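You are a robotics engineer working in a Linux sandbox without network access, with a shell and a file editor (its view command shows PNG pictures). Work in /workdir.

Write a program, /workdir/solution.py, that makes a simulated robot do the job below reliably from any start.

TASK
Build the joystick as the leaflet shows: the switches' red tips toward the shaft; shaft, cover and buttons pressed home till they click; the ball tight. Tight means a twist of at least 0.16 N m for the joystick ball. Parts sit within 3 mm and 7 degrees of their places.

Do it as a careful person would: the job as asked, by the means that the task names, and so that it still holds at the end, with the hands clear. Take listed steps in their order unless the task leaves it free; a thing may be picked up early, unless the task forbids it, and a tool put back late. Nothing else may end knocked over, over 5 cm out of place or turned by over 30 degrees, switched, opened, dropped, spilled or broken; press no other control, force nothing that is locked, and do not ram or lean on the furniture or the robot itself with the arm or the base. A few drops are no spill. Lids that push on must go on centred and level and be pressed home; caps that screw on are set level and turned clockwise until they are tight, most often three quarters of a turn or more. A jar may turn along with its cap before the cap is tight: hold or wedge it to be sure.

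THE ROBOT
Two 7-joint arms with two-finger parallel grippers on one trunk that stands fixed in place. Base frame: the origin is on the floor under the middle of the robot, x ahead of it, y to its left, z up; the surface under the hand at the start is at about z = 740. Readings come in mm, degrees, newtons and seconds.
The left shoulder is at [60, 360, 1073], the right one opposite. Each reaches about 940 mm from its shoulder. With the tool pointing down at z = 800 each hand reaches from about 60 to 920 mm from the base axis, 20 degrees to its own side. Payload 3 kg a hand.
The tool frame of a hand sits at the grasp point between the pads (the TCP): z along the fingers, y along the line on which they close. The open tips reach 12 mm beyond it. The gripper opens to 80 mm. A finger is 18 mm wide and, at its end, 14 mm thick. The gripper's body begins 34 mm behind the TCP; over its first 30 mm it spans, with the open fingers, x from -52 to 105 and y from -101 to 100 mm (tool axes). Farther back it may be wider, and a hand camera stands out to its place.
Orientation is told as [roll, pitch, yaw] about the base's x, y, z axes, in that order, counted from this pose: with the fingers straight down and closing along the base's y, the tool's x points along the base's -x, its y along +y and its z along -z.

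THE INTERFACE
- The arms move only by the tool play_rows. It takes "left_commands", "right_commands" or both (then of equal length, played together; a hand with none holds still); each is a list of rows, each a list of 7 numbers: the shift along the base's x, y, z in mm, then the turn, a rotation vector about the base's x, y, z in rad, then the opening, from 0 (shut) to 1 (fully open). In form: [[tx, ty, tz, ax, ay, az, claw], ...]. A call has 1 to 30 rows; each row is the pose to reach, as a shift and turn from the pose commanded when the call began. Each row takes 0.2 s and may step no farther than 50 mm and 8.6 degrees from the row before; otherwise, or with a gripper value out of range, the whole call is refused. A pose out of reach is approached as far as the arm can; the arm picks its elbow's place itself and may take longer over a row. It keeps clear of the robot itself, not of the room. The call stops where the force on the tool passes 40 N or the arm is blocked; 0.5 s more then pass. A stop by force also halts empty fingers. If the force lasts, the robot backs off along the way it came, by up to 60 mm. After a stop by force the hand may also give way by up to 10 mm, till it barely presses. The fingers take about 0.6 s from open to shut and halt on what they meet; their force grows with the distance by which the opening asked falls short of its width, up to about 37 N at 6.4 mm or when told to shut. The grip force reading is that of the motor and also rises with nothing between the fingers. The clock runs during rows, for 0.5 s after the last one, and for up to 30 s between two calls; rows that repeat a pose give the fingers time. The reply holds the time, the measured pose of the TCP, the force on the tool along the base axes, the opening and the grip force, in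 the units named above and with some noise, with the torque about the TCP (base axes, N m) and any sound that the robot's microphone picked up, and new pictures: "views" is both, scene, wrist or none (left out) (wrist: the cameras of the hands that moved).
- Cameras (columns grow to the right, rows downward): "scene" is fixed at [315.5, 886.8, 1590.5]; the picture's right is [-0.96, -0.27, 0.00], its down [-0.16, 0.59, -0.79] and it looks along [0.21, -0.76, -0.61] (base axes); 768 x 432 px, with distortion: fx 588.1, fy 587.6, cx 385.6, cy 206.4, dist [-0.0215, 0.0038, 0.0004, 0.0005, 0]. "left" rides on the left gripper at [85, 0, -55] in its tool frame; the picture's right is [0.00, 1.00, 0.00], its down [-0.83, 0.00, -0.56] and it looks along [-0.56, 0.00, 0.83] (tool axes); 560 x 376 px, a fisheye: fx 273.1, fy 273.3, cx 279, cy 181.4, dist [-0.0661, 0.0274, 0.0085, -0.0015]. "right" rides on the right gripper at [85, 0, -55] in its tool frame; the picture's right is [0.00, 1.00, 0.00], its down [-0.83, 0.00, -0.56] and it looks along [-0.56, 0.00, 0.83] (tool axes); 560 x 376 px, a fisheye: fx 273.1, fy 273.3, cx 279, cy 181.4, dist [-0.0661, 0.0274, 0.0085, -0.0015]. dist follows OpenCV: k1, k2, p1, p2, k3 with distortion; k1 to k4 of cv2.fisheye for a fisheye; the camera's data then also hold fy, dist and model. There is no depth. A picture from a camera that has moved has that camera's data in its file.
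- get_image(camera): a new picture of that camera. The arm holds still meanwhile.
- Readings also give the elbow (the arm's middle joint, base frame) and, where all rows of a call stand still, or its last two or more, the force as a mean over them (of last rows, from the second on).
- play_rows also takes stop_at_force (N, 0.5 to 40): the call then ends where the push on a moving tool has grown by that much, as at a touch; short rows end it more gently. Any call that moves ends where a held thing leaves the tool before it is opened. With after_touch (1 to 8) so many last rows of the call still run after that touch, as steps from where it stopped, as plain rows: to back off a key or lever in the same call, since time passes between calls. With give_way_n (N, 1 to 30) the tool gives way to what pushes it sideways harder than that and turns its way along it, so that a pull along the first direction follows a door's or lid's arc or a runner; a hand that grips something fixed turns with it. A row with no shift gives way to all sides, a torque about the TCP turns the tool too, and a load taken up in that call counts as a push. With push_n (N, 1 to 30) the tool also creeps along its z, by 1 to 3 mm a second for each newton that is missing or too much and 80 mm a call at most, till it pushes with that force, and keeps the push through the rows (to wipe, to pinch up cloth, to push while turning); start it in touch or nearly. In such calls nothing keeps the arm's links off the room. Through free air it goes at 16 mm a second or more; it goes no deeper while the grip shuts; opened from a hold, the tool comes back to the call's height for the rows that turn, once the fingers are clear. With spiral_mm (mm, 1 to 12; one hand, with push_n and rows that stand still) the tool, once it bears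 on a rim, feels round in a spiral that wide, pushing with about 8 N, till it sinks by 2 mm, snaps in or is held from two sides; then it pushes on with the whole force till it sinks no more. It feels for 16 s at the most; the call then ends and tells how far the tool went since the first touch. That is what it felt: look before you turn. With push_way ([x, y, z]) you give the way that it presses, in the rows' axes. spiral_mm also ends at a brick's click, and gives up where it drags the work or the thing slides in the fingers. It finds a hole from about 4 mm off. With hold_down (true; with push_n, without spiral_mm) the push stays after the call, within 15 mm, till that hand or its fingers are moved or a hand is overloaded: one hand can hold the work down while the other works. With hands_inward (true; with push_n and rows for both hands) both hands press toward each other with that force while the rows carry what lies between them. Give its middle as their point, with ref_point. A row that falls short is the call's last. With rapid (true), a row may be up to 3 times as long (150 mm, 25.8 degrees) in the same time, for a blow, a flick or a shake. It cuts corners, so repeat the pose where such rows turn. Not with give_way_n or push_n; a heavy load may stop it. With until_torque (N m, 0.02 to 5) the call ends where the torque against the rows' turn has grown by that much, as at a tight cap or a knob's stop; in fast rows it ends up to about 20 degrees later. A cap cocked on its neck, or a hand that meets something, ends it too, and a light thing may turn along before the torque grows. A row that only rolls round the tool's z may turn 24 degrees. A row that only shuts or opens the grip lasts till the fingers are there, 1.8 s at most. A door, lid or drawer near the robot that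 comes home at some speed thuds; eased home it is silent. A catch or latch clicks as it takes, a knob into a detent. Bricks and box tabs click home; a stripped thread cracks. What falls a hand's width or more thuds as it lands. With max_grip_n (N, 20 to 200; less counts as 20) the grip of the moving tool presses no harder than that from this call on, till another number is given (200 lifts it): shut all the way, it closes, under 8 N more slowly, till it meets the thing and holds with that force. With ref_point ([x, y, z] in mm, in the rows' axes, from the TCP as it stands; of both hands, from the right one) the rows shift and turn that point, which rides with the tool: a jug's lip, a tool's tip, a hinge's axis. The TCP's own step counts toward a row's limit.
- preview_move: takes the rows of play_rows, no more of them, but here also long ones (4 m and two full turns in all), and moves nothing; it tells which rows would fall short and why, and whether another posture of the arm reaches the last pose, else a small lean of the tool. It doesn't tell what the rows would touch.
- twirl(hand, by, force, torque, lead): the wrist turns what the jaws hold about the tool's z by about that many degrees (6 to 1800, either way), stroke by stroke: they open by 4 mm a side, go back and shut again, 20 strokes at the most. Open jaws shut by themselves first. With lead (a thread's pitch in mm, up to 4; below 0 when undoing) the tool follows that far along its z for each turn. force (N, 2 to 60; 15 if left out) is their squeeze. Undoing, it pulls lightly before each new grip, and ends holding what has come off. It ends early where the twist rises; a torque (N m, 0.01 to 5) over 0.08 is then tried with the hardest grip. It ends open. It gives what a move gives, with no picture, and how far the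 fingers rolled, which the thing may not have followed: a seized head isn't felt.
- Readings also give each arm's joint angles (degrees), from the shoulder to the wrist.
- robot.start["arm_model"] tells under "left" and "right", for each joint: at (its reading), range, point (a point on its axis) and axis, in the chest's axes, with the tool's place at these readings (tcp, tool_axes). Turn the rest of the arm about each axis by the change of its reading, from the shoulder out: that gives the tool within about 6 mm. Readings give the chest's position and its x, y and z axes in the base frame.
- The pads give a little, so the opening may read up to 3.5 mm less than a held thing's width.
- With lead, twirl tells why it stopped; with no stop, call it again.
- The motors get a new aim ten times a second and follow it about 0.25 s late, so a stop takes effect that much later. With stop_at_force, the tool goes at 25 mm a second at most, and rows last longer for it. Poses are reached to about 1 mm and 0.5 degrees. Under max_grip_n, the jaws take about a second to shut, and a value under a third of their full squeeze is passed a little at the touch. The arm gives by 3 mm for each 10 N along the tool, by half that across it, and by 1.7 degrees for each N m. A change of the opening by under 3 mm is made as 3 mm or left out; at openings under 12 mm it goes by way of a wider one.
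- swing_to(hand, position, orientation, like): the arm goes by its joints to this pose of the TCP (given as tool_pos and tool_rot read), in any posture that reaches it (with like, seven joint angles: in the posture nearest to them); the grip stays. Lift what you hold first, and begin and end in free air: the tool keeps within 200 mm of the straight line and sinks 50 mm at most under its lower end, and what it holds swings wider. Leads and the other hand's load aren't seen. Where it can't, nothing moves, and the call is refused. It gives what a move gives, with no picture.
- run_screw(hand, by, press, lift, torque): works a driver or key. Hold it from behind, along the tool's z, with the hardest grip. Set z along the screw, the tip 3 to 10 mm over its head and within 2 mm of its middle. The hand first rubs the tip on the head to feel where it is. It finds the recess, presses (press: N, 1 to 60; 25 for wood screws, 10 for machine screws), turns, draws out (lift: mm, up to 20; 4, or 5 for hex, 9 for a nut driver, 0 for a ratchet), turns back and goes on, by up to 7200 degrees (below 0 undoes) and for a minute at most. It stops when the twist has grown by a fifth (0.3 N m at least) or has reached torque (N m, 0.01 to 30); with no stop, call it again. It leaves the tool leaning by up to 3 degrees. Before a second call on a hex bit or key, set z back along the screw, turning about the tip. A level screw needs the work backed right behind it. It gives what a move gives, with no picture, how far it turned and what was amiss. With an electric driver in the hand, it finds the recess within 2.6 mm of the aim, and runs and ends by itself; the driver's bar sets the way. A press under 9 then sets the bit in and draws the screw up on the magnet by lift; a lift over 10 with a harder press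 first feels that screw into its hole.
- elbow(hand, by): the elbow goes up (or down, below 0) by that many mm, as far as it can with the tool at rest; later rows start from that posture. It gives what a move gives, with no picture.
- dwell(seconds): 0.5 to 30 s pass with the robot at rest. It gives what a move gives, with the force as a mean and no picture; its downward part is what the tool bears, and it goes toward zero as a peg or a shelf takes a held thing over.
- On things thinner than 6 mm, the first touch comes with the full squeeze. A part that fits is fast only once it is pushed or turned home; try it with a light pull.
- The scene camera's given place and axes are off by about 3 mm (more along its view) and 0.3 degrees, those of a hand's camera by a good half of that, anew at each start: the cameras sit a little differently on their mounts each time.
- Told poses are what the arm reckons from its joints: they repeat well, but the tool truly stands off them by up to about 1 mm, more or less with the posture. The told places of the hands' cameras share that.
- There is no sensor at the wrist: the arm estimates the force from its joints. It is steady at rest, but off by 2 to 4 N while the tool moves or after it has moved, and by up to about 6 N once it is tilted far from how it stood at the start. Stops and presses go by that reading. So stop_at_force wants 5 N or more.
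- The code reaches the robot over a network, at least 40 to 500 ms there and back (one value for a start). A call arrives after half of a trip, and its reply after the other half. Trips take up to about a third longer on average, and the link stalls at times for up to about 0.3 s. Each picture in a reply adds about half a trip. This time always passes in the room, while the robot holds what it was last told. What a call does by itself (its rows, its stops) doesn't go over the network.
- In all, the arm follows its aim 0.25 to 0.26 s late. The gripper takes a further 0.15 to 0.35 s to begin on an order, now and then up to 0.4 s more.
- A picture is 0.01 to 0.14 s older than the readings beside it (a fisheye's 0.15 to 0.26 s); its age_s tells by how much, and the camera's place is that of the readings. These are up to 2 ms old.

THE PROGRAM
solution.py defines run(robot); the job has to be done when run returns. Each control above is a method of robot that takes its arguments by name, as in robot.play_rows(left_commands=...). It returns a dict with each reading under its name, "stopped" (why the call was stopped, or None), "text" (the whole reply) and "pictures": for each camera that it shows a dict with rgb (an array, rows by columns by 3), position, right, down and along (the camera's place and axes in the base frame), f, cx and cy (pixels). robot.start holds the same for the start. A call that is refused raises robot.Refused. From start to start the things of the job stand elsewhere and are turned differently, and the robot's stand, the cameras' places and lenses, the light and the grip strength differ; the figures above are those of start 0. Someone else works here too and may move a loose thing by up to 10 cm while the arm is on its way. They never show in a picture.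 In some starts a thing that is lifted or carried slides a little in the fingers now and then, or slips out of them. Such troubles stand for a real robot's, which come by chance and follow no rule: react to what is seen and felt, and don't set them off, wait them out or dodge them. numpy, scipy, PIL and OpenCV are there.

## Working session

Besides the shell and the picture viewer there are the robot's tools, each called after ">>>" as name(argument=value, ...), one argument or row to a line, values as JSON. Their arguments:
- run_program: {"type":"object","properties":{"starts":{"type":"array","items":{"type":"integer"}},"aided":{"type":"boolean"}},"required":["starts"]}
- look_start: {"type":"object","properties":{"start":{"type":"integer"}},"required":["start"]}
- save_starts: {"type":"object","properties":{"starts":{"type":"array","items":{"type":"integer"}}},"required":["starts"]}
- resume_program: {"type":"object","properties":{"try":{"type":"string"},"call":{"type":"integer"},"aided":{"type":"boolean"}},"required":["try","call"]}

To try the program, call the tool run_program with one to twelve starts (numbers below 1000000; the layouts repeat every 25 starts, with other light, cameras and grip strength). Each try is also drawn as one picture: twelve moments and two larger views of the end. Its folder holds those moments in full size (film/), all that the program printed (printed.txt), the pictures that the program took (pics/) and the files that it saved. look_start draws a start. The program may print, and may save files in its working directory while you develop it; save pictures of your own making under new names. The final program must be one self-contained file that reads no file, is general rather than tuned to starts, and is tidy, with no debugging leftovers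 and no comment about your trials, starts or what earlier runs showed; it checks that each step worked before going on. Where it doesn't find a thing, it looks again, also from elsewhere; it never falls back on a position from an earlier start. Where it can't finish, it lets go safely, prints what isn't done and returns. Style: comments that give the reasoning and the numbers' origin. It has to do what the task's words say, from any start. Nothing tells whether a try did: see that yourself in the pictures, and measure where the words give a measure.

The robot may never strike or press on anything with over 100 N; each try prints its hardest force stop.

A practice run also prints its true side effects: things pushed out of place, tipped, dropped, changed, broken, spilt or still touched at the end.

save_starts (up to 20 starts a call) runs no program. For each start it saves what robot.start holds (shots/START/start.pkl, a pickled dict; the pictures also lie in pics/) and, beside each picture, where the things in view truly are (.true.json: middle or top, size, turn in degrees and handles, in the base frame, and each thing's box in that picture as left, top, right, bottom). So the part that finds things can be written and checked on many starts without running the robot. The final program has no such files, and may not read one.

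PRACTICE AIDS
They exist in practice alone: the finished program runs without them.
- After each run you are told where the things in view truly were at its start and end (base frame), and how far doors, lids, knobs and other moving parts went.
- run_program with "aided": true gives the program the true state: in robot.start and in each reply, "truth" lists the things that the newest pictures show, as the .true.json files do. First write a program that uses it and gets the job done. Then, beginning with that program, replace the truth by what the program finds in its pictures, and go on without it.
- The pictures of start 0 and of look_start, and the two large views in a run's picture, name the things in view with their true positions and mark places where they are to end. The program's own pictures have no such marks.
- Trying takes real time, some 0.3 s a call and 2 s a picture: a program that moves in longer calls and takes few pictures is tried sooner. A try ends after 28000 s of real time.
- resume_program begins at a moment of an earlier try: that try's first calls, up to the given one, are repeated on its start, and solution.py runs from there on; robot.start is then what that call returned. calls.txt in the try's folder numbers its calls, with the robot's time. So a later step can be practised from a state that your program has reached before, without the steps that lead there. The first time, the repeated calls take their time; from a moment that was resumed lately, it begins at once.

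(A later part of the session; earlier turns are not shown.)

>>> run_program(
  starts=[34,65,57,60,63,78,64,66,67,70,72,73],
  aided=false,
)

```text
start 34: the program ran to its end; ended at 1159 s after 517 calls; force stops 0; side effects: none; picture: runs/033_start34/film.png
truly, at the start (base frame, mm): micro switch middle [706.0, -343.0, 745.0], turned -22.0 degrees; micro switch middle [671.0, -221.0, 745.0], turned -14.0 degrees; micro switch middle [879.0, -147.0, 745.0], turned -46.0 degrees; micro switch middle [669.0, 14.0, 745.0], turned -79.0 degrees; centring bush middle [791.0, -461.0, 747.0], turned -164.0 degrees; dust washer middle [786.0, -362.0, 752.0], turned -124.0 degrees; shaft sleeve middle [585.0, -253.0, 746.0], turned -149.0 degrees; joystick shaft middle [821.0, -309.0, 777.0], turned -124.0 degrees; joystick cover middle [714.0, 151.0, 763.0], turned -93.0 degrees; fire button middle [884.0, -68.0, 754.0], turned 51.0 degrees; fire button middle [614.0, -7.0, 754.0], turned -87.0 degrees; joystick ball middle [590.0, -120.0, 756.0], turned -153.0 degrees; blue adapter middle [750.0, 275.0, 748.0], turned -98.0 degrees; screw tin middle [845.0, 275.0, 750.0], turned -70.0 degrees; white kit box right front ear middle [660.0, 352.0, 741.0], turned to -0.0 degrees (shut 90.0, open 0.0); white kit box right side middle [758.0, 352.0, 741.0], turned to 0.0 degrees (shut 90.0, open 0.0)
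truly, at the end (base frame, mm): micro switch middle [780.0, -81.0, 760.0], turned -180.0 degrees; micro switch middle [806.0, -105.0, 760.0], turned 90.0 degrees; micro switch middle [755.0, -105.0, 760.0], turned -90.0 degrees; micro switch middle [780.0, -131.0, 760.0], turned 0.0 degrees; centring bush middle [780.0, -106.0, 773.0], turned -135.0 degrees; dust washer middle [780.0, -105.0, 796.0], turned 14.0 degrees; shaft sleeve middle [780.0, -106.0, 804.0], turned -133.0 degrees; joystick shaft middle [780.0, -106.0, 788.0], turned -1.0 degrees; joystick cover middle [780.0, -130.0, 772.0], turned -90.0 degrees; fire button middle [759.0, -172.0, 781.0], turned -158.0 degrees; fire button middle [801.0, -172.0, 781.0], turned -102.0 degrees; joystick ball middle [780.0, -106.0, 827.0], turned -152.0 degrees; joystick base middle [780.0, -130.0, 750.0], turned -90.0 degrees; parts block middle [804.0, -336.0, 745.0], turned -124.0 degrees; leaflet middle [1048.0, -253.0, 873.0], turned -83.0 degrees; blue adapter middle [750.0, 275.0, 748.0], turned -98.0 degrees
truly, parts that move: white kit box right front ear turns from 90 (shut) to 0 (open) degrees: -0 at the start, -0 to -0 on the way, -0 at the end; white kit box right side turns from 90 (shut) to 0 (open) degrees: 0 at the start, 0 to 0 on the way, 0 at the end; white kit box inner wall turns from 90 (shut) to 0 (open) degrees: 0 at the start, 0 to 0 on the way, 0 at the end; white kit box wall top turns from 90 (shut) to 0 (open) degrees: -0 at the start, -0 to -0 on the way, -0 at the end
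The joystick is built.
clock 1158 real 1257 cpu 46

start 65: the program ran to its end; ended at 1135 s after 592 calls; force stops 0; side effects: none; picture: runs/033_start65/film.png
truly, at the start (base frame, mm): micro switch middle [601.0, -108.0, 745.0], turned 38.0 degrees; micro switch middle [694.0, -469.0, 745.0], turned 134.0 degrees; micro switch middle [598.0, -42.0, 745.0], turned -74.0 degrees; micro switch middle [837.0, -79.0, 745.0], turned 24.0 degrees; centring bush middle [850.0, -200.0, 747.0], turned -46.0 degrees; dust washer middle [747.0, -352.0, 752.0], turned -92.0 degrees; shaft sleeve middle [677.0, -356.0, 746.0], turned 4.0 degrees; joystick shaft middle [749.0, -289.0, 777.0], turned -92.0 degrees; joystick cover middle [814.0, 61.0, 763.0], turned 85.0 degrees; fire button middle [744.0, 212.0, 754.0], turned -31.0 degrees; fire button middle [544.0, -95.0, 754.0], turned -34.0 degrees; joystick ball middle [606.0, 99.0, 756.0], turned 59.0 degrees; parts block middle [748.0, -321.0, 745.0], turned -92.0 degrees; blue adapter middle [700.0, 275.0, 748.0], turned -98.0 degrees; white kit box right front ear middle [610.0, 352.0, 741.0], turned to -0.0 degrees (shut 90.0, open 0.0); joystick base middle [730.0, -130.0, 750.0], turned -90.0 degrees
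truly, at the end (base frame, mm): dust washer middle [730.0, -106.0, 796.0], turned 11.0 degrees; shaft sleeve middle [730.0, -106.0, 804.0], turned 11.0 degrees; joystick cover middle [727.0, -130.0, 772.0], turned -97.0 degrees; fire button middle [701.0, -169.0, 781.0], turned -54.0 degrees; fire button middle [743.0, -174.0, 781.0], turned -56.0 degrees; joystick ball middle [730.0, -106.0, 827.0], turned 37.0 degrees; joystick base middle [727.0, -130.0, 750.0], turned -97.0 degrees; parts block middle [748.0, -321.0, 745.0], turned -92.0 degrees; leaflet middle [1043.0, -102.0, 873.0], turned -106.0 degrees; blue adapter middle [700.0, 275.0, 748.0], turned -98.0 degrees; screw tin middle [795.0, 275.0, 750.0], turned -70.0 degrees; white kit box right front ear middle [610.0, 352.0, 741.0], turned to -0.0 degrees (shut 90.0, open 0.0); white kit box front wall middle [612.0, 460.0, 741.0], turned to -0.0 degrees (shut 90.0, open 0.0)
truly, parts that move: white kit box right front ear turns from 90 (shut) to 0 (open) degrees: -0 at the start, -0 to -0 on the way, -0 at the end; white kit box inner wall turns from 90 (shut) to 0 (open) degrees: 0 at the start, 0 to 0 on the way, 0 at the end; white kit box wall top turns from 90 (shut) to 0 (open) degrees: -0 at the start, -0 to -0 on the way, -0 at the end; white kit box right side turns from 90 (shut) to 0 (open) degrees: 0 at the start, 0 to 0 on the way, 0 at the end; white kit box right back ear turns from 90 (shut) to 0 (open) degrees: 0 at the start, 0 to 0 on the way, 0 at the end; white kit box front wall turns from 90 (shut) to 0 (open) degrees: -0 at the start, -0 to -0 on the way, -0 at the end
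The joystick is built.
clock 1134 real 1370 cpu 95

start 57: the program ran to its end; ended at 4986 s after 2609 calls; force stops 1, the hardest at 40 N; side effects: none; picture: runs/033_start57/film.png
truly, at the start (base frame, mm): micro switch middle [689.0, -308.0, 745.0], turned -54.0 degrees; micro switch middle [921.0, -218.0, 745.0], turned 121.0 degrees; micro switch middle [600.0, -319.0, 745.0], turned 93.0 degrees; micro switch middle [593.0, -246.0, 745.0], turned 34.0 degrees; centring bush middle [736.0, -332.0, 747.0], turned 126.0 degrees; dust washer middle [803.0, -310.0, 752.0], turned -85.0 degrees; shaft sleeve middle [613.0, -108.0, 746.0], turned 69.0 degrees; joystick shaft middle [798.0, -247.0, 777.0], turned -85.0 degrees; joystick cover middle [840.0, 124.0, 763.0], turned -65.0 degrees; fire button middle [643.0, -39.0, 754.0], turned 38.0 degrees; fire button middle [784.0, 1.0, 754.0], turned 87.0 degrees; joystick ball middle [621.0, 98.0, 756.0], turned -43.0 degrees; blue adapter middle [750.0, 275.0, 748.0], turned -98.0 degrees; white kit box right front ear middle [660.0, 352.0, 741.0], turned to -0.0 degrees (shut 90.0, open 0.0); screw tin middle [845.0, 275.0, 750.0], turned -70.0 degrees; white kit box right side middle [758.0, 352.0, 741.0], turned to 0.0 degrees (shut 90.0, open 0.0)
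truly, at the end (base frame, mm): micro switch middle [755.0, -105.0, 760.0], turned -90.0 degrees; micro switch middle [780.0, -80.0, 760.0], turned 179.0 degrees; micro switch middle [780.0, -131.0, 760.0], turned 0.0 degrees; micro switch middle [805.0, -106.0, 760.0], turned 90.0 degrees; centring bush middle [736.0, -332.0, 747.0], turned 126.0 degrees; dust washer middle [803.0, -310.0, 752.0], turned -85.0 degrees; shaft sleeve middle [613.0, -108.0, 746.0], turned 69.0 degrees; joystick shaft middle [653.0, -238.0, 749.0], turned -117.0 degrees; joystick cover middle [840.0, 124.0, 763.0], turned -65.0 degrees; fire button middle [643.0, -39.0, 754.0], turned 38.0 degrees; fire button middle [736.0, 16.0, 754.0], turned 87.0 degrees; joystick ball middle [621.0, 98.0, 756.0], turned -43.0 degrees; parts block middle [800.0, -279.0, 745.0], turned -85.0 degrees; joystick base middle [780.0, -130.0, 750.0], turned -90.0 degrees; white kit box inner wall middle [613.0, 460.0, 741.0], turned to 0.0 degrees (shut 90.0, open 0.0); white kit box wall top middle [637.0, 460.0, 741.0], turned to -0.0 degrees (shut 90.0, open 0.0)
truly, parts that move: white kit box right front ear turns from 90 (shut) to 0 (open) degrees: -0 at the start, -0 to -0 on the way, -0 at the end; white kit box right side turns from 90 (shut) to 0 (open) degrees: 0 at the start, 0 to 0 on the way, 0 at the end; white kit box inner wall turns from 90 (shut) to 0 (open) degrees: 0 at the start, 0 to 0 on the way, 0 at the end; white kit box wall top turns from 90 (shut) to 0 (open) degrees: -0 at the start, -0 to -0 on the way, -0 at the end
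Stopped, as the shaft can not be set upright. Not done: shaft, bush, cover, button 1, button 2, washer, sleeve, ball
clock 4986 real 4921 cpu 573

start 60: the program ran to its end; ended at 969 s after 518 calls; force stops 0; side effects: none; picture: runs/033_start60/film.png
truly, at the start (base frame, mm): micro switch middle [646.0, -324.0, 745.0], turned 1.0 degrees; micro switch middle [573.0, -256.0, 745.0], turned 150.0 degrees; micro switch middle [715.0, -363.0, 745.0], turned -174.0 degrees; micro switch middle [775.0, -310.0, 745.0], turned 151.0 degrees; centring bush middle [690.0, -152.0, 747.0], turned 150.0 degrees; dust washer middle [849.0, -407.0, 752.0], turned -124.0 degrees; shaft sleeve middle [672.0, -408.0, 746.0], turned -5.0 degrees; joystick shaft middle [884.0, -355.0, 777.0], turned -124.0 degrees; joystick cover middle [792.0, 32.0, 763.0], turned -126.0 degrees; fire button middle [625.0, -209.0, 754.0], turned -85.0 degrees; fire button middle [896.0, -107.0, 754.0], turned 153.0 degrees; joystick ball middle [606.0, 11.0, 756.0], turned 83.0 degrees; blue adapter middle [750.0, 225.0, 748.0], turned -98.0 degrees; joystick base middle [780.0, -180.0, 750.0], turned -90.0 degrees; screw tin middle [845.0, 225.0, 750.0], turned -70.0 degrees; white kit box right front ear middle [660.0, 302.0, 741.0], turned to -0.0 degrees (shut 90.0, open 0.0)
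truly, at the end (base frame, mm): micro switch middle [806.0, -156.0, 760.0], turned 89.0 degrees; micro switch middle [781.0, -130.0, 760.0], turned 179.0 degrees; micro switch middle [781.0, -181.0, 760.0], turned -1.0 degrees; micro switch middle [755.0, -155.0, 760.0], turned -91.0 degrees; centring bush middle [781.0, -155.0, 773.0], turned 149.0 degrees; dust washer middle [781.0, -155.0, 796.0], turned 15.0 degrees; shaft sleeve middle [781.0, -155.0, 804.0], turned 10.0 degrees; joystick shaft middle [781.0, -156.0, 788.0], turned -1.0 degrees; joystick cover middle [780.0, -179.0, 772.0], turned -91.0 degrees; fire button middle [801.0, -222.0, 781.0], turned -86.0 degrees; fire button middle [759.0, -221.0, 781.0], turned -102.0 degrees; joystick ball middle [781.0, -156.0, 827.0], turned 67.0 degrees; joystick base middle [780.0, -179.0, 750.0], turned -91.0 degrees; parts block middle [867.0, -381.0, 745.0], turned -124.0 degrees; leaflet middle [1108.0, -172.0, 873.0], turned -105.0 degrees; blue adapter middle [750.0, 225.0, 748.0], turned -98.0 degrees
truly, parts that move: white kit box right front ear turns from 90 (shut) to 0 (open) degrees: -0 at the start, -0 to -0 on the way, -0 at the end; white kit box inner wall turns from 90 (shut) to 0 (open) degrees: 0 at the start, 0 to 0 on the way, 0 at the end; white kit box wall top turns from 90 (shut) to 0 (open) degrees: -0 at the start, -0 to -0 on the way, -0 at the end; white kit box front wall turns from 90 (shut) to 0 (open) degrees: -0 at the start, -0 to -0 on the way, -0 at the end; white kit box right back ear turns from 90 (shut) to 0 (open) degrees: 0 at the start, 0 to 0 on the way, 0 at the end; white kit box right side turns from 90 (shut) to 0 (open) degrees: 0 at the start, 0 to 0 on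 the way, 0 at the end
The joystick is built.
clock 969 real 1193 cpu 57

start 63: the program ran to its end; ended at 921 s after 449 calls; force stops 0; side effects: none; picture: runs/033_start63/film.png
truly, at the start (base frame, mm): micro switch middle [735.0, -339.0, 745.0], turned 172.0 degrees; micro switch middle [879.0, -194.0, 745.0], turned -155.0 degrees; micro switch middle [579.0, -146.0, 745.0], turned -53.0 degrees; micro switch middle [670.0, -252.0, 745.0], turned -55.0 degrees; centring bush middle [650.0, -437.0, 747.0], turned -21.0 degrees; dust washer middle [901.0, -453.0, 752.0], turned -55.0 degrees; shaft sleeve middle [584.0, -422.0, 746.0], turned -134.0 degrees; joystick shaft middle [866.0, -401.0, 777.0], turned -55.0 degrees; joystick cover middle [830.0, -24.0, 763.0], turned -45.0 degrees; fire button middle [692.0, -87.0, 754.0], turned 180.0 degrees; fire button middle [617.0, 76.0, 754.0], turned 29.0 degrees; joystick ball middle [601.0, -331.0, 756.0], turned -64.0 degrees; blue adapter middle [750.0, 175.0, 748.0], turned -98.0 degrees; joystick base middle [780.0, -230.0, 750.0], turned -90.0 degrees; white kit box right front ear middle [660.0, 252.0, 741.0], turned to -0.0 degrees (shut 90.0, open 0.0)
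truly, at the end (base frame, mm): micro switch middle [777.0, -230.0, 760.0], turned -6.0 degrees; micro switch middle [755.0, -202.0, 760.0], turned -96.0 degrees; micro switch middle [783.0, -179.0, 760.0], turned 174.0 degrees; micro switch middle [805.0, -207.0, 760.0], turned 84.0 degrees; centring bush middle [780.0, -204.0, 773.0], turned -12.0 degrees; dust washer middle [780.0, -205.0, 796.0], turned 9.0 degrees; shaft sleeve middle [780.0, -204.0, 804.0], turned -126.0 degrees; joystick shaft middle [780.0, -205.0, 788.0], turned -6.0 degrees; joystick cover middle [777.0, -229.0, 772.0], turned -96.0 degrees; fire button middle [794.0, -273.0, 781.0], turned 158.0 degrees; fire button middle [752.0, -268.0, 781.0], turned -7.0 degrees; joystick ball middle [780.0, -205.0, 827.0], turned -55.0 degrees; joystick base middle [777.0, -229.0, 750.0], turned -96.0 degrees; parts block middle [884.0, -427.0, 745.0], turned -55.0 degrees; leaflet middle [1101.0, -149.0, 873.0], turned -101.0 degrees; blue adapter middle [750.0, 175.0, 748.0], turned -98.0 degrees
truly, parts that move: white kit box right front ear turns from 90 (shut) to 0 (open) degrees: -0 at the start, -0 to -0 on the way, -0 at the end; white kit box inner wall turns from 90 (shut) to 0 (open) degrees: 0 at the start, 0 to 0 on the way, 0 at the end; white kit box wall top turns from 90 (shut) to 0 (open) degrees: -0 at the start, -0 to -0 on the way, -0 at the end; white kit box right back ear turns from 90 (shut) to 0 (open) degrees: 0 at the start, 0 to 0 on the way, 0 at the end; white kit box right side turns from 90 (shut) to 0 (open) degrees: 0 at the start, 0 to 0 on the way, 0 at the end
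The joystick is built.
clock 921 real 1122 cpu 40

start 78: the program ran to its end; ended at 824 s after 436 calls; force stops 0; side effects: none; picture: runs/033_start78/film.png
truly, at the start (base frame, mm): micro switch middle [578.0, -316.0, 745.0], turned -132.0 degrees; micro switch middle [654.0, -507.0, 745.0], turned -120.0 degrees; micro switch middle [643.0, -35.0, 745.0], turned -7.0 degrees; micro switch middle [827.0, -289.0, 745.0], turned -83.0 degrees; centring bush middle [572.0, -248.0, 747.0], turned 86.0 degrees; dust washer middle [759.0, -509.0, 752.0], turned -90.0 degrees; shaft sleeve middle [850.0, -361.0, 746.0], turned -73.0 degrees; joystick shaft middle [759.0, -446.0, 777.0], turned -90.0 degrees; joystick cover middle [796.0, 1.0, 763.0], turned 21.0 degrees; fire button middle [836.0, -182.0, 754.0], turned -178.0 degrees; fire button middle [855.0, -243.0, 754.0], turned -179.0 degrees; joystick ball middle [612.0, -439.0, 756.0], turned -66.0 degrees; blue adapter middle [700.0, 125.0, 748.0], turned -98.0 degrees; white kit box right front ear middle [610.0, 202.0, 741.0], turned to -0.0 degrees (shut 90.0, open 0.0); screw tin middle [795.0, 125.0, 750.0], turned -70.0 degrees; white kit box right side middle [708.0, 202.0, 741.0], turned to 0.0 degrees (shut 90.0, open 0.0)
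truly, at the end (base frame, mm): micro switch middle [755.0, -255.0, 760.0], turned 90.0 degrees; micro switch middle [730.0, -281.0, 760.0], turned 0.0 degrees; micro switch middle [704.0, -255.0, 760.0], turned -90.0 degrees; micro switch middle [730.0, -230.0, 760.0], turned 180.0 degrees; centring bush middle [730.0, -255.0, 773.0], turned 87.0 degrees; dust washer middle [730.0, -255.0, 796.0], turned 15.0 degrees; shaft sleeve middle [730.0, -255.0, 804.0], turned -59.0 degrees; joystick shaft middle [730.0, -256.0, 788.0], turned 0.0 degrees; joystick cover middle [730.0, -280.0, 772.0], turned -90.0 degrees; fire button middle [709.0, -321.0, 781.0], turned 167.0 degrees; fire button middle [751.0, -322.0, 781.0], turned -133.0 degrees; joystick ball middle [730.0, -256.0, 828.0], turned -49.0 degrees; joystick base middle [730.0, -280.0, 750.0], turned -90.0 degrees; parts block middle [759.0, -477.0, 745.0], turned -90.0 degrees; leaflet middle [1055.0, -287.0, 873.0], turned -86.0 degrees; white kit box inner wall middle [563.0, 310.0, 741.0], turned to 0.0 degrees (shut 90.0, open 0.0)
truly, parts that move: white kit box right front ear turns from 90 (shut) to 0 (open) degrees: -0 at the start, -0 to -0 on the way, -0 at the end; white kit box right side turns from 90 (shut) to 0 (open) degrees: 0 at the start, 0 to 0 on the way, 0 at the end; white kit box inner wall turns from 90 (shut) to 0 (open) degrees: 0 at the start, 0 to 0 on the way, 0 at the end; white kit box wall top turns from 90 (shut) to 0 (open) degrees: -0 at the start, -0 to -0 on the way, -0 at the end; white kit box left front ear turns from 90 (shut) to 0 (open) degrees: -0 at the start, -0 to -0 on the way, -0 at the end; white kit box front wall turns from 90 (shut) to 0 (open) degrees: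 -0 at the start, -0 to -0 on the way, -0 at the end; white kit box right back ear turns from 90 (shut) to 0 (open) degrees: 0 at the start, 0 to 0 on the way, 0 at the end
The joystick is built.
clock 824 real 1050 cpu 42

start 64: the program ran to its end; ended at 1453 s after 825 calls; force stops 0; side effects: none; picture: runs/033_start64/film.png
truly, at the start (base frame, mm): micro switch middle [847.0, -192.0, 745.0], turned 98.0 degrees; micro switch middle [641.0, -143.0, 745.0], turned -94.0 degrees; micro switch middle [624.0, -436.0, 745.0], turned -70.0 degrees; micro switch middle [606.0, -31.0, 745.0], turned 101.0 degrees; centring bush middle [575.0, -474.0, 747.0], turned -100.0 degrees; dust washer middle [832.0, -468.0, 752.0], turned -65.0 degrees; shaft sleeve middle [637.0, -188.0, 746.0], turned -25.0 degrees; joystick shaft middle [805.0, -411.0, 777.0], turned -65.0 degrees; joystick cover middle [721.0, -32.0, 763.0], turned -172.0 degrees; fire button middle [596.0, 25.0, 754.0], turned 76.0 degrees; fire button middle [756.0, 68.0, 754.0], turned 83.0 degrees; joystick ball middle [861.0, -131.0, 756.0], turned -78.0 degrees; blue adapter middle [700.0, 175.0, 748.0], turned -98.0 degrees; screw tin middle [795.0, 175.0, 750.0], turned -70.0 degrees; white kit box right side middle [708.0, 252.0, 741.0], turned to 0.0 degrees (shut 90.0, open 0.0); white kit box right front ear middle [610.0, 252.0, 741.0], turned to -0.0 degrees (shut 90.0, open 0.0)
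truly, at the end (base frame, mm): micro switch middle [757.0, -209.0, 760.0], turned 81.0 degrees; micro switch middle [735.0, -180.0, 760.0], turned 171.0 degrees; micro switch middle [728.0, -231.0, 760.0], turned -8.0 degrees; micro switch middle [706.0, -202.0, 760.0], turned -99.0 degrees; centring bush middle [732.0, -206.0, 773.0], turned -77.0 degrees; dust washer middle [732.0, -206.0, 796.0], turned 6.0 degrees; shaft sleeve middle [731.0, -205.0, 804.0], turned -34.0 degrees; joystick shaft middle [731.0, -206.0, 788.0], turned -9.0 degrees; joystick cover middle [728.0, -229.0, 772.0], turned -99.0 degrees; fire button middle [701.0, -268.0, 781.0], turned 94.0 degrees; fire button middle [742.0, -274.0, 781.0], turned 44.0 degrees; joystick ball middle [731.0, -206.0, 827.0], turned -87.0 degrees; joystick base middle [728.0, -229.0, 750.0], turned -99.0 degrees; parts block middle [818.0, -440.0, 745.0], turned -65.0 degrees; leaflet middle [1038.0, -315.0, 873.0], turned -84.0 degrees; white kit box inner wall middle [563.0, 360.0, 741.0], turned to 0.0 degrees (shut 90.0, open 0.0)
truly, parts that move: white kit box right side turns from 90 (shut) to 0 (open) degrees: 0 at the start, 0 to 0 on the way, 0 at the end; white kit box right front ear turns from 90 (shut) to 0 (open) degrees: -0 at the start, -0 to -0 on the way, -0 at the end; white kit box inner wall turns from 90 (shut) to 0 (open) degrees: 0 at the start, 0 to 0 on the way, 0 at the end; white kit box wall top turns from 90 (shut) to 0 (open) degrees: -0 at the start, -0 to -0 on the way, -0 at the end; white kit box front wall turns from 90 (shut) to 0 (open) degrees: -0 at the start, -0 to -0 on the way, -0 at the end; white kit box right back ear turns from 90 (shut) to 0 (open) degrees: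 0 at the start, 0 to 0 on the way, 0 at the end
The joystick is built.
clock 1453 real 1881 cpu 134

start 66: the program ran to its end; ended at 891 s after 431 calls; force stops 0; side effects: none; picture: runs/033_start66/film.png
truly, at the start (base frame, mm): micro switch middle [595.0, -453.0, 745.0], turned 94.0 degrees; micro switch middle [482.0, -316.0, 745.0], turned -165.0 degrees; micro switch middle [846.0, -193.0, 745.0], turned -72.0 degrees; micro switch middle [475.0, -175.0, 745.0], turned 116.0 degrees; centring bush middle [797.0, -224.0, 747.0], turned 167.0 degrees; dust washer middle [783.0, -436.0, 752.0], turned -87.0 degrees; shaft sleeve middle [582.0, -232.0, 746.0], turned -178.0 degrees; joystick shaft middle [779.0, -374.0, 777.0], turned -87.0 degrees; joystick cover middle [778.0, -11.0, 763.0], turned -116.0 degrees; fire button middle [565.0, 28.0, 754.0], turned -37.0 degrees; fire button middle [564.0, -49.0, 754.0], turned -77.0 degrees; joystick ball middle [625.0, -20.0, 756.0], turned -55.0 degrees; blue adapter middle [650.0, 175.0, 748.0], turned -98.0 degrees; joystick base middle [680.0, -230.0, 750.0], turned -90.0 degrees; parts block middle [781.0, -405.0, 745.0], turned -87.0 degrees; screw tin middle [745.0, 175.0, 750.0], turned -70.0 degrees
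truly, at the end (base frame, mm): micro switch middle [679.0, -231.0, 760.0], turned -2.0 degrees; micro switch middle [681.0, -180.0, 760.0], turned 178.0 degrees; micro switch middle [655.0, -205.0, 760.0], turned -92.0 degrees; micro switch middle [705.0, -207.0, 760.0], turned 87.0 degrees; centring bush middle [680.0, -206.0, 773.0], turned 165.0 degrees; dust washer middle [680.0, -206.0, 796.0], turned 8.0 degrees; shaft sleeve middle [680.0, -206.0, 804.0], turned 180.0 degrees; joystick shaft middle [680.0, -206.0, 788.0], turned -2.0 degrees; joystick cover middle [679.0, -230.0, 772.0], turned -92.0 degrees; fire button middle [656.0, -271.0, 781.0], turned -70.0 degrees; fire button middle [698.0, -273.0, 781.0], turned -110.0 degrees; joystick ball middle [680.0, -206.0, 827.0], turned -72.0 degrees; joystick base middle [679.0, -230.0, 750.0], turned -92.0 degrees; parts block middle [781.0, -405.0, 745.0], turned -87.0 degrees; leaflet middle [1012.0, -206.0, 873.0], turned -101.0 degrees; white kit box inner wall middle [513.0, 360.0, 741.0], turned to 0.0 degrees (shut 90.0, open 0.0)
truly, parts that move: white kit box inner wall turns from 90 (shut) to 0 (open) degrees: 0 at the start, 0 to 0 on the way, 0 at the end; white kit box wall top turns from 90 (shut) to 0 (open) degrees: -0 at the start, -0 to -0 on the way, -0 at the end; white kit box front wall turns from 90 (shut) to 0 (open) degrees: -0 at the start, -0 to -0 on the way, -0 at the end; white kit box left front ear turns from 90 (shut) to 0 (open) degrees: -0 at the start, -0 to -0 on the way, -0 at the end; white kit box right side turns from 90 (shut) to 0 (open) degrees: 0 at the start, 0 to 0 on the way, 0 at the end; white kit box right back ear turns from 90 (shut) to 0 (open)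 degrees: 0 at the start, 0 to 0 on the way, 0 at the end; white kit box right lid wing turns from 90 (shut) to 0 (open) degrees: 0 at the start, 0 to 0 on the way, 0 at the end; white kit box right front ear turns from 90 (shut) to 0 (open) degrees: -0 at the start, -0 to -0 on the way, -0 at the end
The joystick is built.
clock 891 real 1114 cpu 41

start 67: the program ran to its end; ended at 1003 s after 439 calls; force stops 0; side effects: none; picture: runs/033_start67/film.png
truly, at the start (base frame, mm): micro switch middle [640.0, -14.0, 745.0], turned -79.0 degrees; micro switch middle [617.0, -263.0, 745.0], turned -4.0 degrees; micro switch middle [518.0, 15.0, 745.0], turned 163.0 degrees; micro switch middle [598.0, -401.0, 745.0], turned 134.0 degrees; centring bush middle [821.0, -140.0, 747.0], turned 131.0 degrees; dust washer middle [786.0, -322.0, 752.0], turned -104.0 degrees; shaft sleeve middle [608.0, -143.0, 746.0], turned 52.0 degrees; joystick shaft middle [801.0, -261.0, 777.0], turned -104.0 degrees; joystick cover middle [839.0, 89.0, 763.0], turned 43.0 degrees; fire button middle [836.0, -88.0, 754.0], turned 20.0 degrees; fire button middle [702.0, 60.0, 754.0], turned 163.0 degrees; joystick ball middle [631.0, -96.0, 756.0], turned 98.0 degrees; blue adapter middle [700.0, 275.0, 748.0], turned -98.0 degrees; joystick base middle [730.0, -130.0, 750.0], turned -90.0 degrees; white kit box right front ear middle [610.0, 352.0, 741.0], turned to -0.0 degrees (shut 90.0, open 0.0); parts block middle [793.0, -292.0, 745.0], turned -104.0 degrees
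truly, at the end (base frame, mm): micro switch middle [731.0, -131.0, 760.0], turned 0.0 degrees; micro switch middle [755.0, -105.0, 760.0], turned 90.0 degrees; micro switch middle [731.0, -80.0, 760.0], turned 180.0 degrees; micro switch middle [705.0, -105.0, 760.0], turned -90.0 degrees; dust washer middle [730.0, -105.0, 796.0], turned 15.0 degrees; shaft sleeve middle [730.0, -105.0, 804.0], turned 52.0 degrees; joystick shaft middle [730.0, -105.0, 788.0], turned -1.0 degrees; joystick cover middle [730.0, -129.0, 772.0], turned -90.0 degrees; fire button middle [751.0, -172.0, 781.0], turned 20.0 degrees; fire button middle [709.0, -171.0, 781.0], turned 147.0 degrees; joystick ball middle [730.0, -105.0, 827.0], turned 97.0 degrees; joystick base middle [730.0, -129.0, 750.0], turned -90.0 degrees; parts block middle [793.0, -292.0, 745.0], turned -104.0 degrees; leaflet middle [995.0, -263.0, 873.0], turned -85.0 degrees; white kit box inner wall middle [563.0, 460.0, 741.0], turned to 0.0 degrees (shut 90.0, open 0.0); white kit box wall top middle [587.0, 460.0, 741.0], turned to -0.0 degrees (shut 90.0, open 0.0)
truly, parts that move: white kit box right front ear turns from 90 (shut) to 0 (open) degrees: -0 at the start, -0 to -0 on the way, -0 at the end; white kit box inner wall turns from 90 (shut) to 0 (open) degrees: 0 at the start, 0 to 0 on the way, 0 at the end; white kit box wall top turns from 90 (shut) to 0 (open) degrees: -0 at the start, -0 to -0 on the way, -0 at the end; white kit box right back ear turns from 90 (shut) to 0 (open) degrees: 0 at the start, 0 to 0 on the way, 0 at the end; white kit box right side turns from 90 (shut) to 0 (open) degrees: 0 at the start, 0 to 0 on the way, 0 at the end
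The joystick is built.
clock 1003 real 1167 cpu 39

start 70: the program ran to its end; ended at 1148 s after 542 calls; force stops 1, the hardest at 40 N; side effects: none; picture: runs/033_start70/film.png
truly, at the start (base frame, mm): micro switch middle [628.0, -328.0, 745.0], turned 86.0 degrees; micro switch middle [526.0, -15.0, 745.0], turned 70.0 degrees; micro switch middle [572.0, -320.0, 745.0], turned -12.0 degrees; micro switch middle [537.0, -377.0, 745.0], turned 129.0 degrees; centring bush middle [479.0, -21.0, 747.0], turned 94.0 degrees; dust washer middle [683.0, -361.0, 752.0], turned -88.0 degrees; shaft sleeve middle [525.0, -211.0, 746.0], turned 176.0 degrees; joystick shaft middle [681.0, -298.0, 777.0], turned -88.0 degrees; joystick cover middle [566.0, 112.0, 763.0], turned -111.0 degrees; fire button middle [562.0, -155.0, 754.0], turned 79.0 degrees; fire button middle [516.0, -79.0, 754.0], turned -64.0 degrees; joystick ball middle [815.0, 75.0, 756.0], turned -147.0 degrees; joystick base middle [680.0, -130.0, 750.0], turned -90.0 degrees; blue adapter middle [650.0, 275.0, 748.0], turned -98.0 degrees; screw tin middle [745.0, 275.0, 750.0], turned -70.0 degrees
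truly, at the end (base frame, mm): micro switch middle [681.0, -80.0, 760.0], turned 179.0 degrees; micro switch middle [656.0, -105.0, 760.0], turned -91.0 degrees; micro switch middle [680.0, -130.0, 760.0], turned -1.0 degrees; micro switch middle [706.0, -105.0, 760.0], turned 89.0 degrees; centring bush middle [681.0, -105.0, 773.0], turned 75.0 degrees; dust washer middle [680.0, -105.0, 796.0], turned 13.0 degrees; shaft sleeve middle [681.0, -105.0, 804.0], turned 174.0 degrees; joystick shaft middle [681.0, -105.0, 788.0], turned -1.0 degrees; joystick cover middle [680.0, -129.0, 772.0], turned -91.0 degrees; fire button middle [700.0, -172.0, 781.0], turned 78.0 degrees; fire button middle [658.0, -171.0, 781.0], turned -80.0 degrees; joystick ball middle [681.0, -105.0, 827.0], turned 152.0 degrees; joystick base middle [680.0, -129.0, 750.0], turned -91.0 degrees; parts block middle [682.0, -329.0, 745.0], turned -88.0 degrees; leaflet middle [928.0, -233.0, 873.0], turned -107.0 degrees; white kit box inner wall middle [513.0, 460.0, 741.0], turned to 0.0 degrees (shut 90.0, open 0.0)
truly, parts that move: white kit box inner wall turns from 90 (shut) to 0 (open) degrees: 0 at the start, 0 to 0 on the way, 0 at the end; white kit box wall top turns from 90 (shut) to 0 (open) degrees: -0 at the start, -0 to -0 on the way, -0 at the end; white kit box right front ear turns from 90 (shut) to 0 (open) degrees: -0 at the start, -0 to -0 on the way, -0 at the end; white kit box front wall turns from 90 (shut) to 0 (open) degrees: -0 at the start, -0 to -0 on the way, -0 at the end; white kit box right side turns from 90 (shut) to 0 (open) degrees: 0 at the start, 0 to 0 on the way, 0 at the end; white kit box right back ear turns from 90 (shut) to 0 (open) degrees: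 0 at the start, 0 to 0 on the way, 0 at the end
The joystick is built.
clock 1148 real 1452 cpu 81

start 72: the program ran to its end; ended at 925 s after 461 calls; force stops 0; side effects: none; picture: runs/033_start72/film.png
truly, at the start (base frame, mm): micro switch middle [575.0, 3.0, 745.0], turned -48.0 degrees; micro switch middle [809.0, -256.0, 745.0], turned -51.0 degrees; micro switch middle [613.0, 58.0, 745.0], turned 0.0 degrees; micro switch middle [876.0, -301.0, 745.0], turned 126.0 degrees; centring bush middle [524.0, -82.0, 747.0], turned 179.0 degrees; dust washer middle [783.0, -378.0, 752.0], turned -100.0 degrees; shaft sleeve middle [586.0, -384.0, 746.0], turned -78.0 degrees; joystick shaft middle [795.0, -316.0, 777.0], turned -100.0 degrees; joystick cover middle [774.0, 149.0, 763.0], turned -161.0 degrees; fire button middle [593.0, -59.0, 754.0], turned 52.0 degrees; fire button middle [715.0, -9.0, 754.0], turned -141.0 degrees; joystick ball middle [597.0, -153.0, 756.0], turned -139.0 degrees; blue adapter middle [700.0, 275.0, 748.0], turned -98.0 degrees; screw tin middle [795.0, 275.0, 750.0], turned -70.0 degrees; white kit box right front ear middle [610.0, 352.0, 741.0], turned to -0.0 degrees (shut 90.0, open 0.0); joystick base middle [730.0, -130.0, 750.0], turned -90.0 degrees
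truly, at the end (base frame, mm): micro switch middle [734.0, -81.0, 760.0], turned 174.0 degrees; micro switch middle [706.0, -103.0, 760.0], turned -96.0 degrees; micro switch middle [729.0, -131.0, 760.0], turned -6.0 degrees; micro switch middle [757.0, -109.0, 760.0], turned 84.0 degrees; centring bush middle [732.0, -106.0, 773.0], turned 159.0 degrees; dust washer middle [731.0, -106.0, 796.0], turned 10.0 degrees; shaft sleeve middle [732.0, -106.0, 804.0], turned -54.0 degrees; joystick shaft middle [731.0, -106.0, 788.0], turned -6.0 degrees; joystick cover middle [729.0, -130.0, 772.0], turned -96.0 degrees; fire button middle [704.0, -170.0, 781.0], turned 31.0 degrees; fire button middle [745.0, -174.0, 781.0], turned -161.0 degrees; joystick ball middle [731.0, -106.0, 827.0], turned -145.0 degrees; joystick base middle [729.0, -130.0, 750.0], turned -96.0 degrees; parts block middle [789.0, -347.0, 745.0], turned -100.0 degrees; leaflet middle [1042.0, -176.0, 873.0], turned -101.0 degrees; white kit box inner wall middle [563.0, 460.0, 741.0], turned to 0.0 degrees (shut 90.0, open 0.0)
truly, parts that move: white kit box right front ear turns from 90 (shut) to 0 (open) degrees: -0 at the start, -0 to -0 on the way, -0 at the end; white kit box inner wall turns from 90 (shut) to 0 (open) degrees: 0 at the start, 0 to 0 on the way, 0 at the end; white kit box wall top turns from 90 (shut) to 0 (open) degrees: -0 at the start, -0 to -0 on the way, -0 at the end; white kit box right back ear turns from 90 (shut) to 0 (open) degrees: 0 at the start, 0 to 0 on the way, 0 at the end; white kit box right side turns from 90 (shut) to 0 (open) degrees: 0 at the start, 0 to 0 on the way, 0 at the end
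The joystick is built.
clock 925 real 1173 cpu 41

start 73: the program ran to its end; ended at 1067 s after 515 calls; force stops 0; side effects: none; picture: runs/033_start73/film.png
truly, at the start (base frame, mm): micro switch middle [554.0, -212.0, 745.0], turned -95.0 degrees; micro switch middle [592.0, -266.0, 745.0], turned 107.0 degrees; micro switch middle [532.0, -326.0, 745.0], turned 122.0 degrees; micro switch middle [893.0, -442.0, 745.0], turned -63.0 degrees; centring bush middle [628.0, -360.0, 747.0], turned 1.0 degrees; dust washer middle [739.0, -458.0, 752.0], turned -60.0 degrees; shaft sleeve middle [558.0, -402.0, 746.0], turned -149.0 degrees; joystick shaft middle [707.0, -403.0, 777.0], turned -60.0 degrees; joystick cover middle [803.0, 27.0, 763.0], turned 114.0 degrees; fire button middle [821.0, -103.0, 754.0], turned -169.0 degrees; fire button middle [543.0, 20.0, 754.0], turned -56.0 degrees; joystick ball middle [811.0, -341.0, 756.0], turned 2.0 degrees; parts block middle [723.0, -430.0, 745.0], turned -60.0 degrees; blue adapter middle [700.0, 175.0, 748.0], turned -98.0 degrees; white kit box right front ear middle [610.0, 252.0, 741.0], turned to -0.0 degrees (shut 90.0, open 0.0); joystick base middle [730.0, -230.0, 750.0], turned -90.0 degrees
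truly, at the end (base frame, mm): micro switch middle [727.0, -234.0, 760.0], turned -3.0 degrees; micro switch middle [730.0, -183.0, 760.0], turned 177.0 degrees; micro switch middle [753.0, -210.0, 760.0], turned 87.0 degrees; micro switch middle [703.0, -208.0, 760.0], turned -93.0 degrees; centring bush middle [728.0, -209.0, 773.0], turned 13.0 degrees; dust washer middle [729.0, -208.0, 796.0], turned 12.0 degrees; shaft sleeve middle [729.0, -208.0, 804.0], turned -137.0 degrees; joystick shaft middle [728.0, -208.0, 788.0], turned -3.0 degrees; joystick cover middle [727.0, -232.0, 772.0], turned -93.0 degrees; fire button middle [704.0, -273.0, 781.0], turned 173.0 degrees; fire button middle [746.0, -275.0, 781.0], turned -89.0 degrees; joystick ball middle [728.0, -208.0, 827.0], turned 15.0 degrees; joystick base middle [727.0, -232.0, 750.0], turned -93.0 degrees; parts block middle [723.0, -430.0, 745.0], turned -60.0 degrees; leaflet middle [1032.0, -168.0, 873.0], turned -87.0 degrees; white kit box inner wall middle [563.0, 360.0, 741.0], turned to 0.0 degrees (shut 90.0, open 0.0)
truly, parts that move: white kit box right front ear turns from 90 (shut) to 0 (open) degrees: -0 at the start, -0 to -0 on the way, -0 at the end; white kit box inner wall turns from 90 (shut) to 0 (open) degrees: 0 at the start, 0 to 0 on the way, 0 at the end; white kit box wall top turns from 90 (shut) to 0 (open) degrees: -0 at the start, -0 to -0 on the way, -0 at the end; white kit box front wall turns from 90 (shut) to 0 (open) degrees: -0 at the start, -0 to -0 on the way, -0 at the end; white kit box right side turns from 90 (shut) to 0 (open) degrees: 0 at the start, 0 to 0 on the way, 0 at the end; white kit box right back ear turns from 90 (shut) to 0 (open) degrees: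 0 at the start, 0 to 0 on the way, 0 at the end
The joystick is built.
clock 1067 real 1291 cpu 41
```

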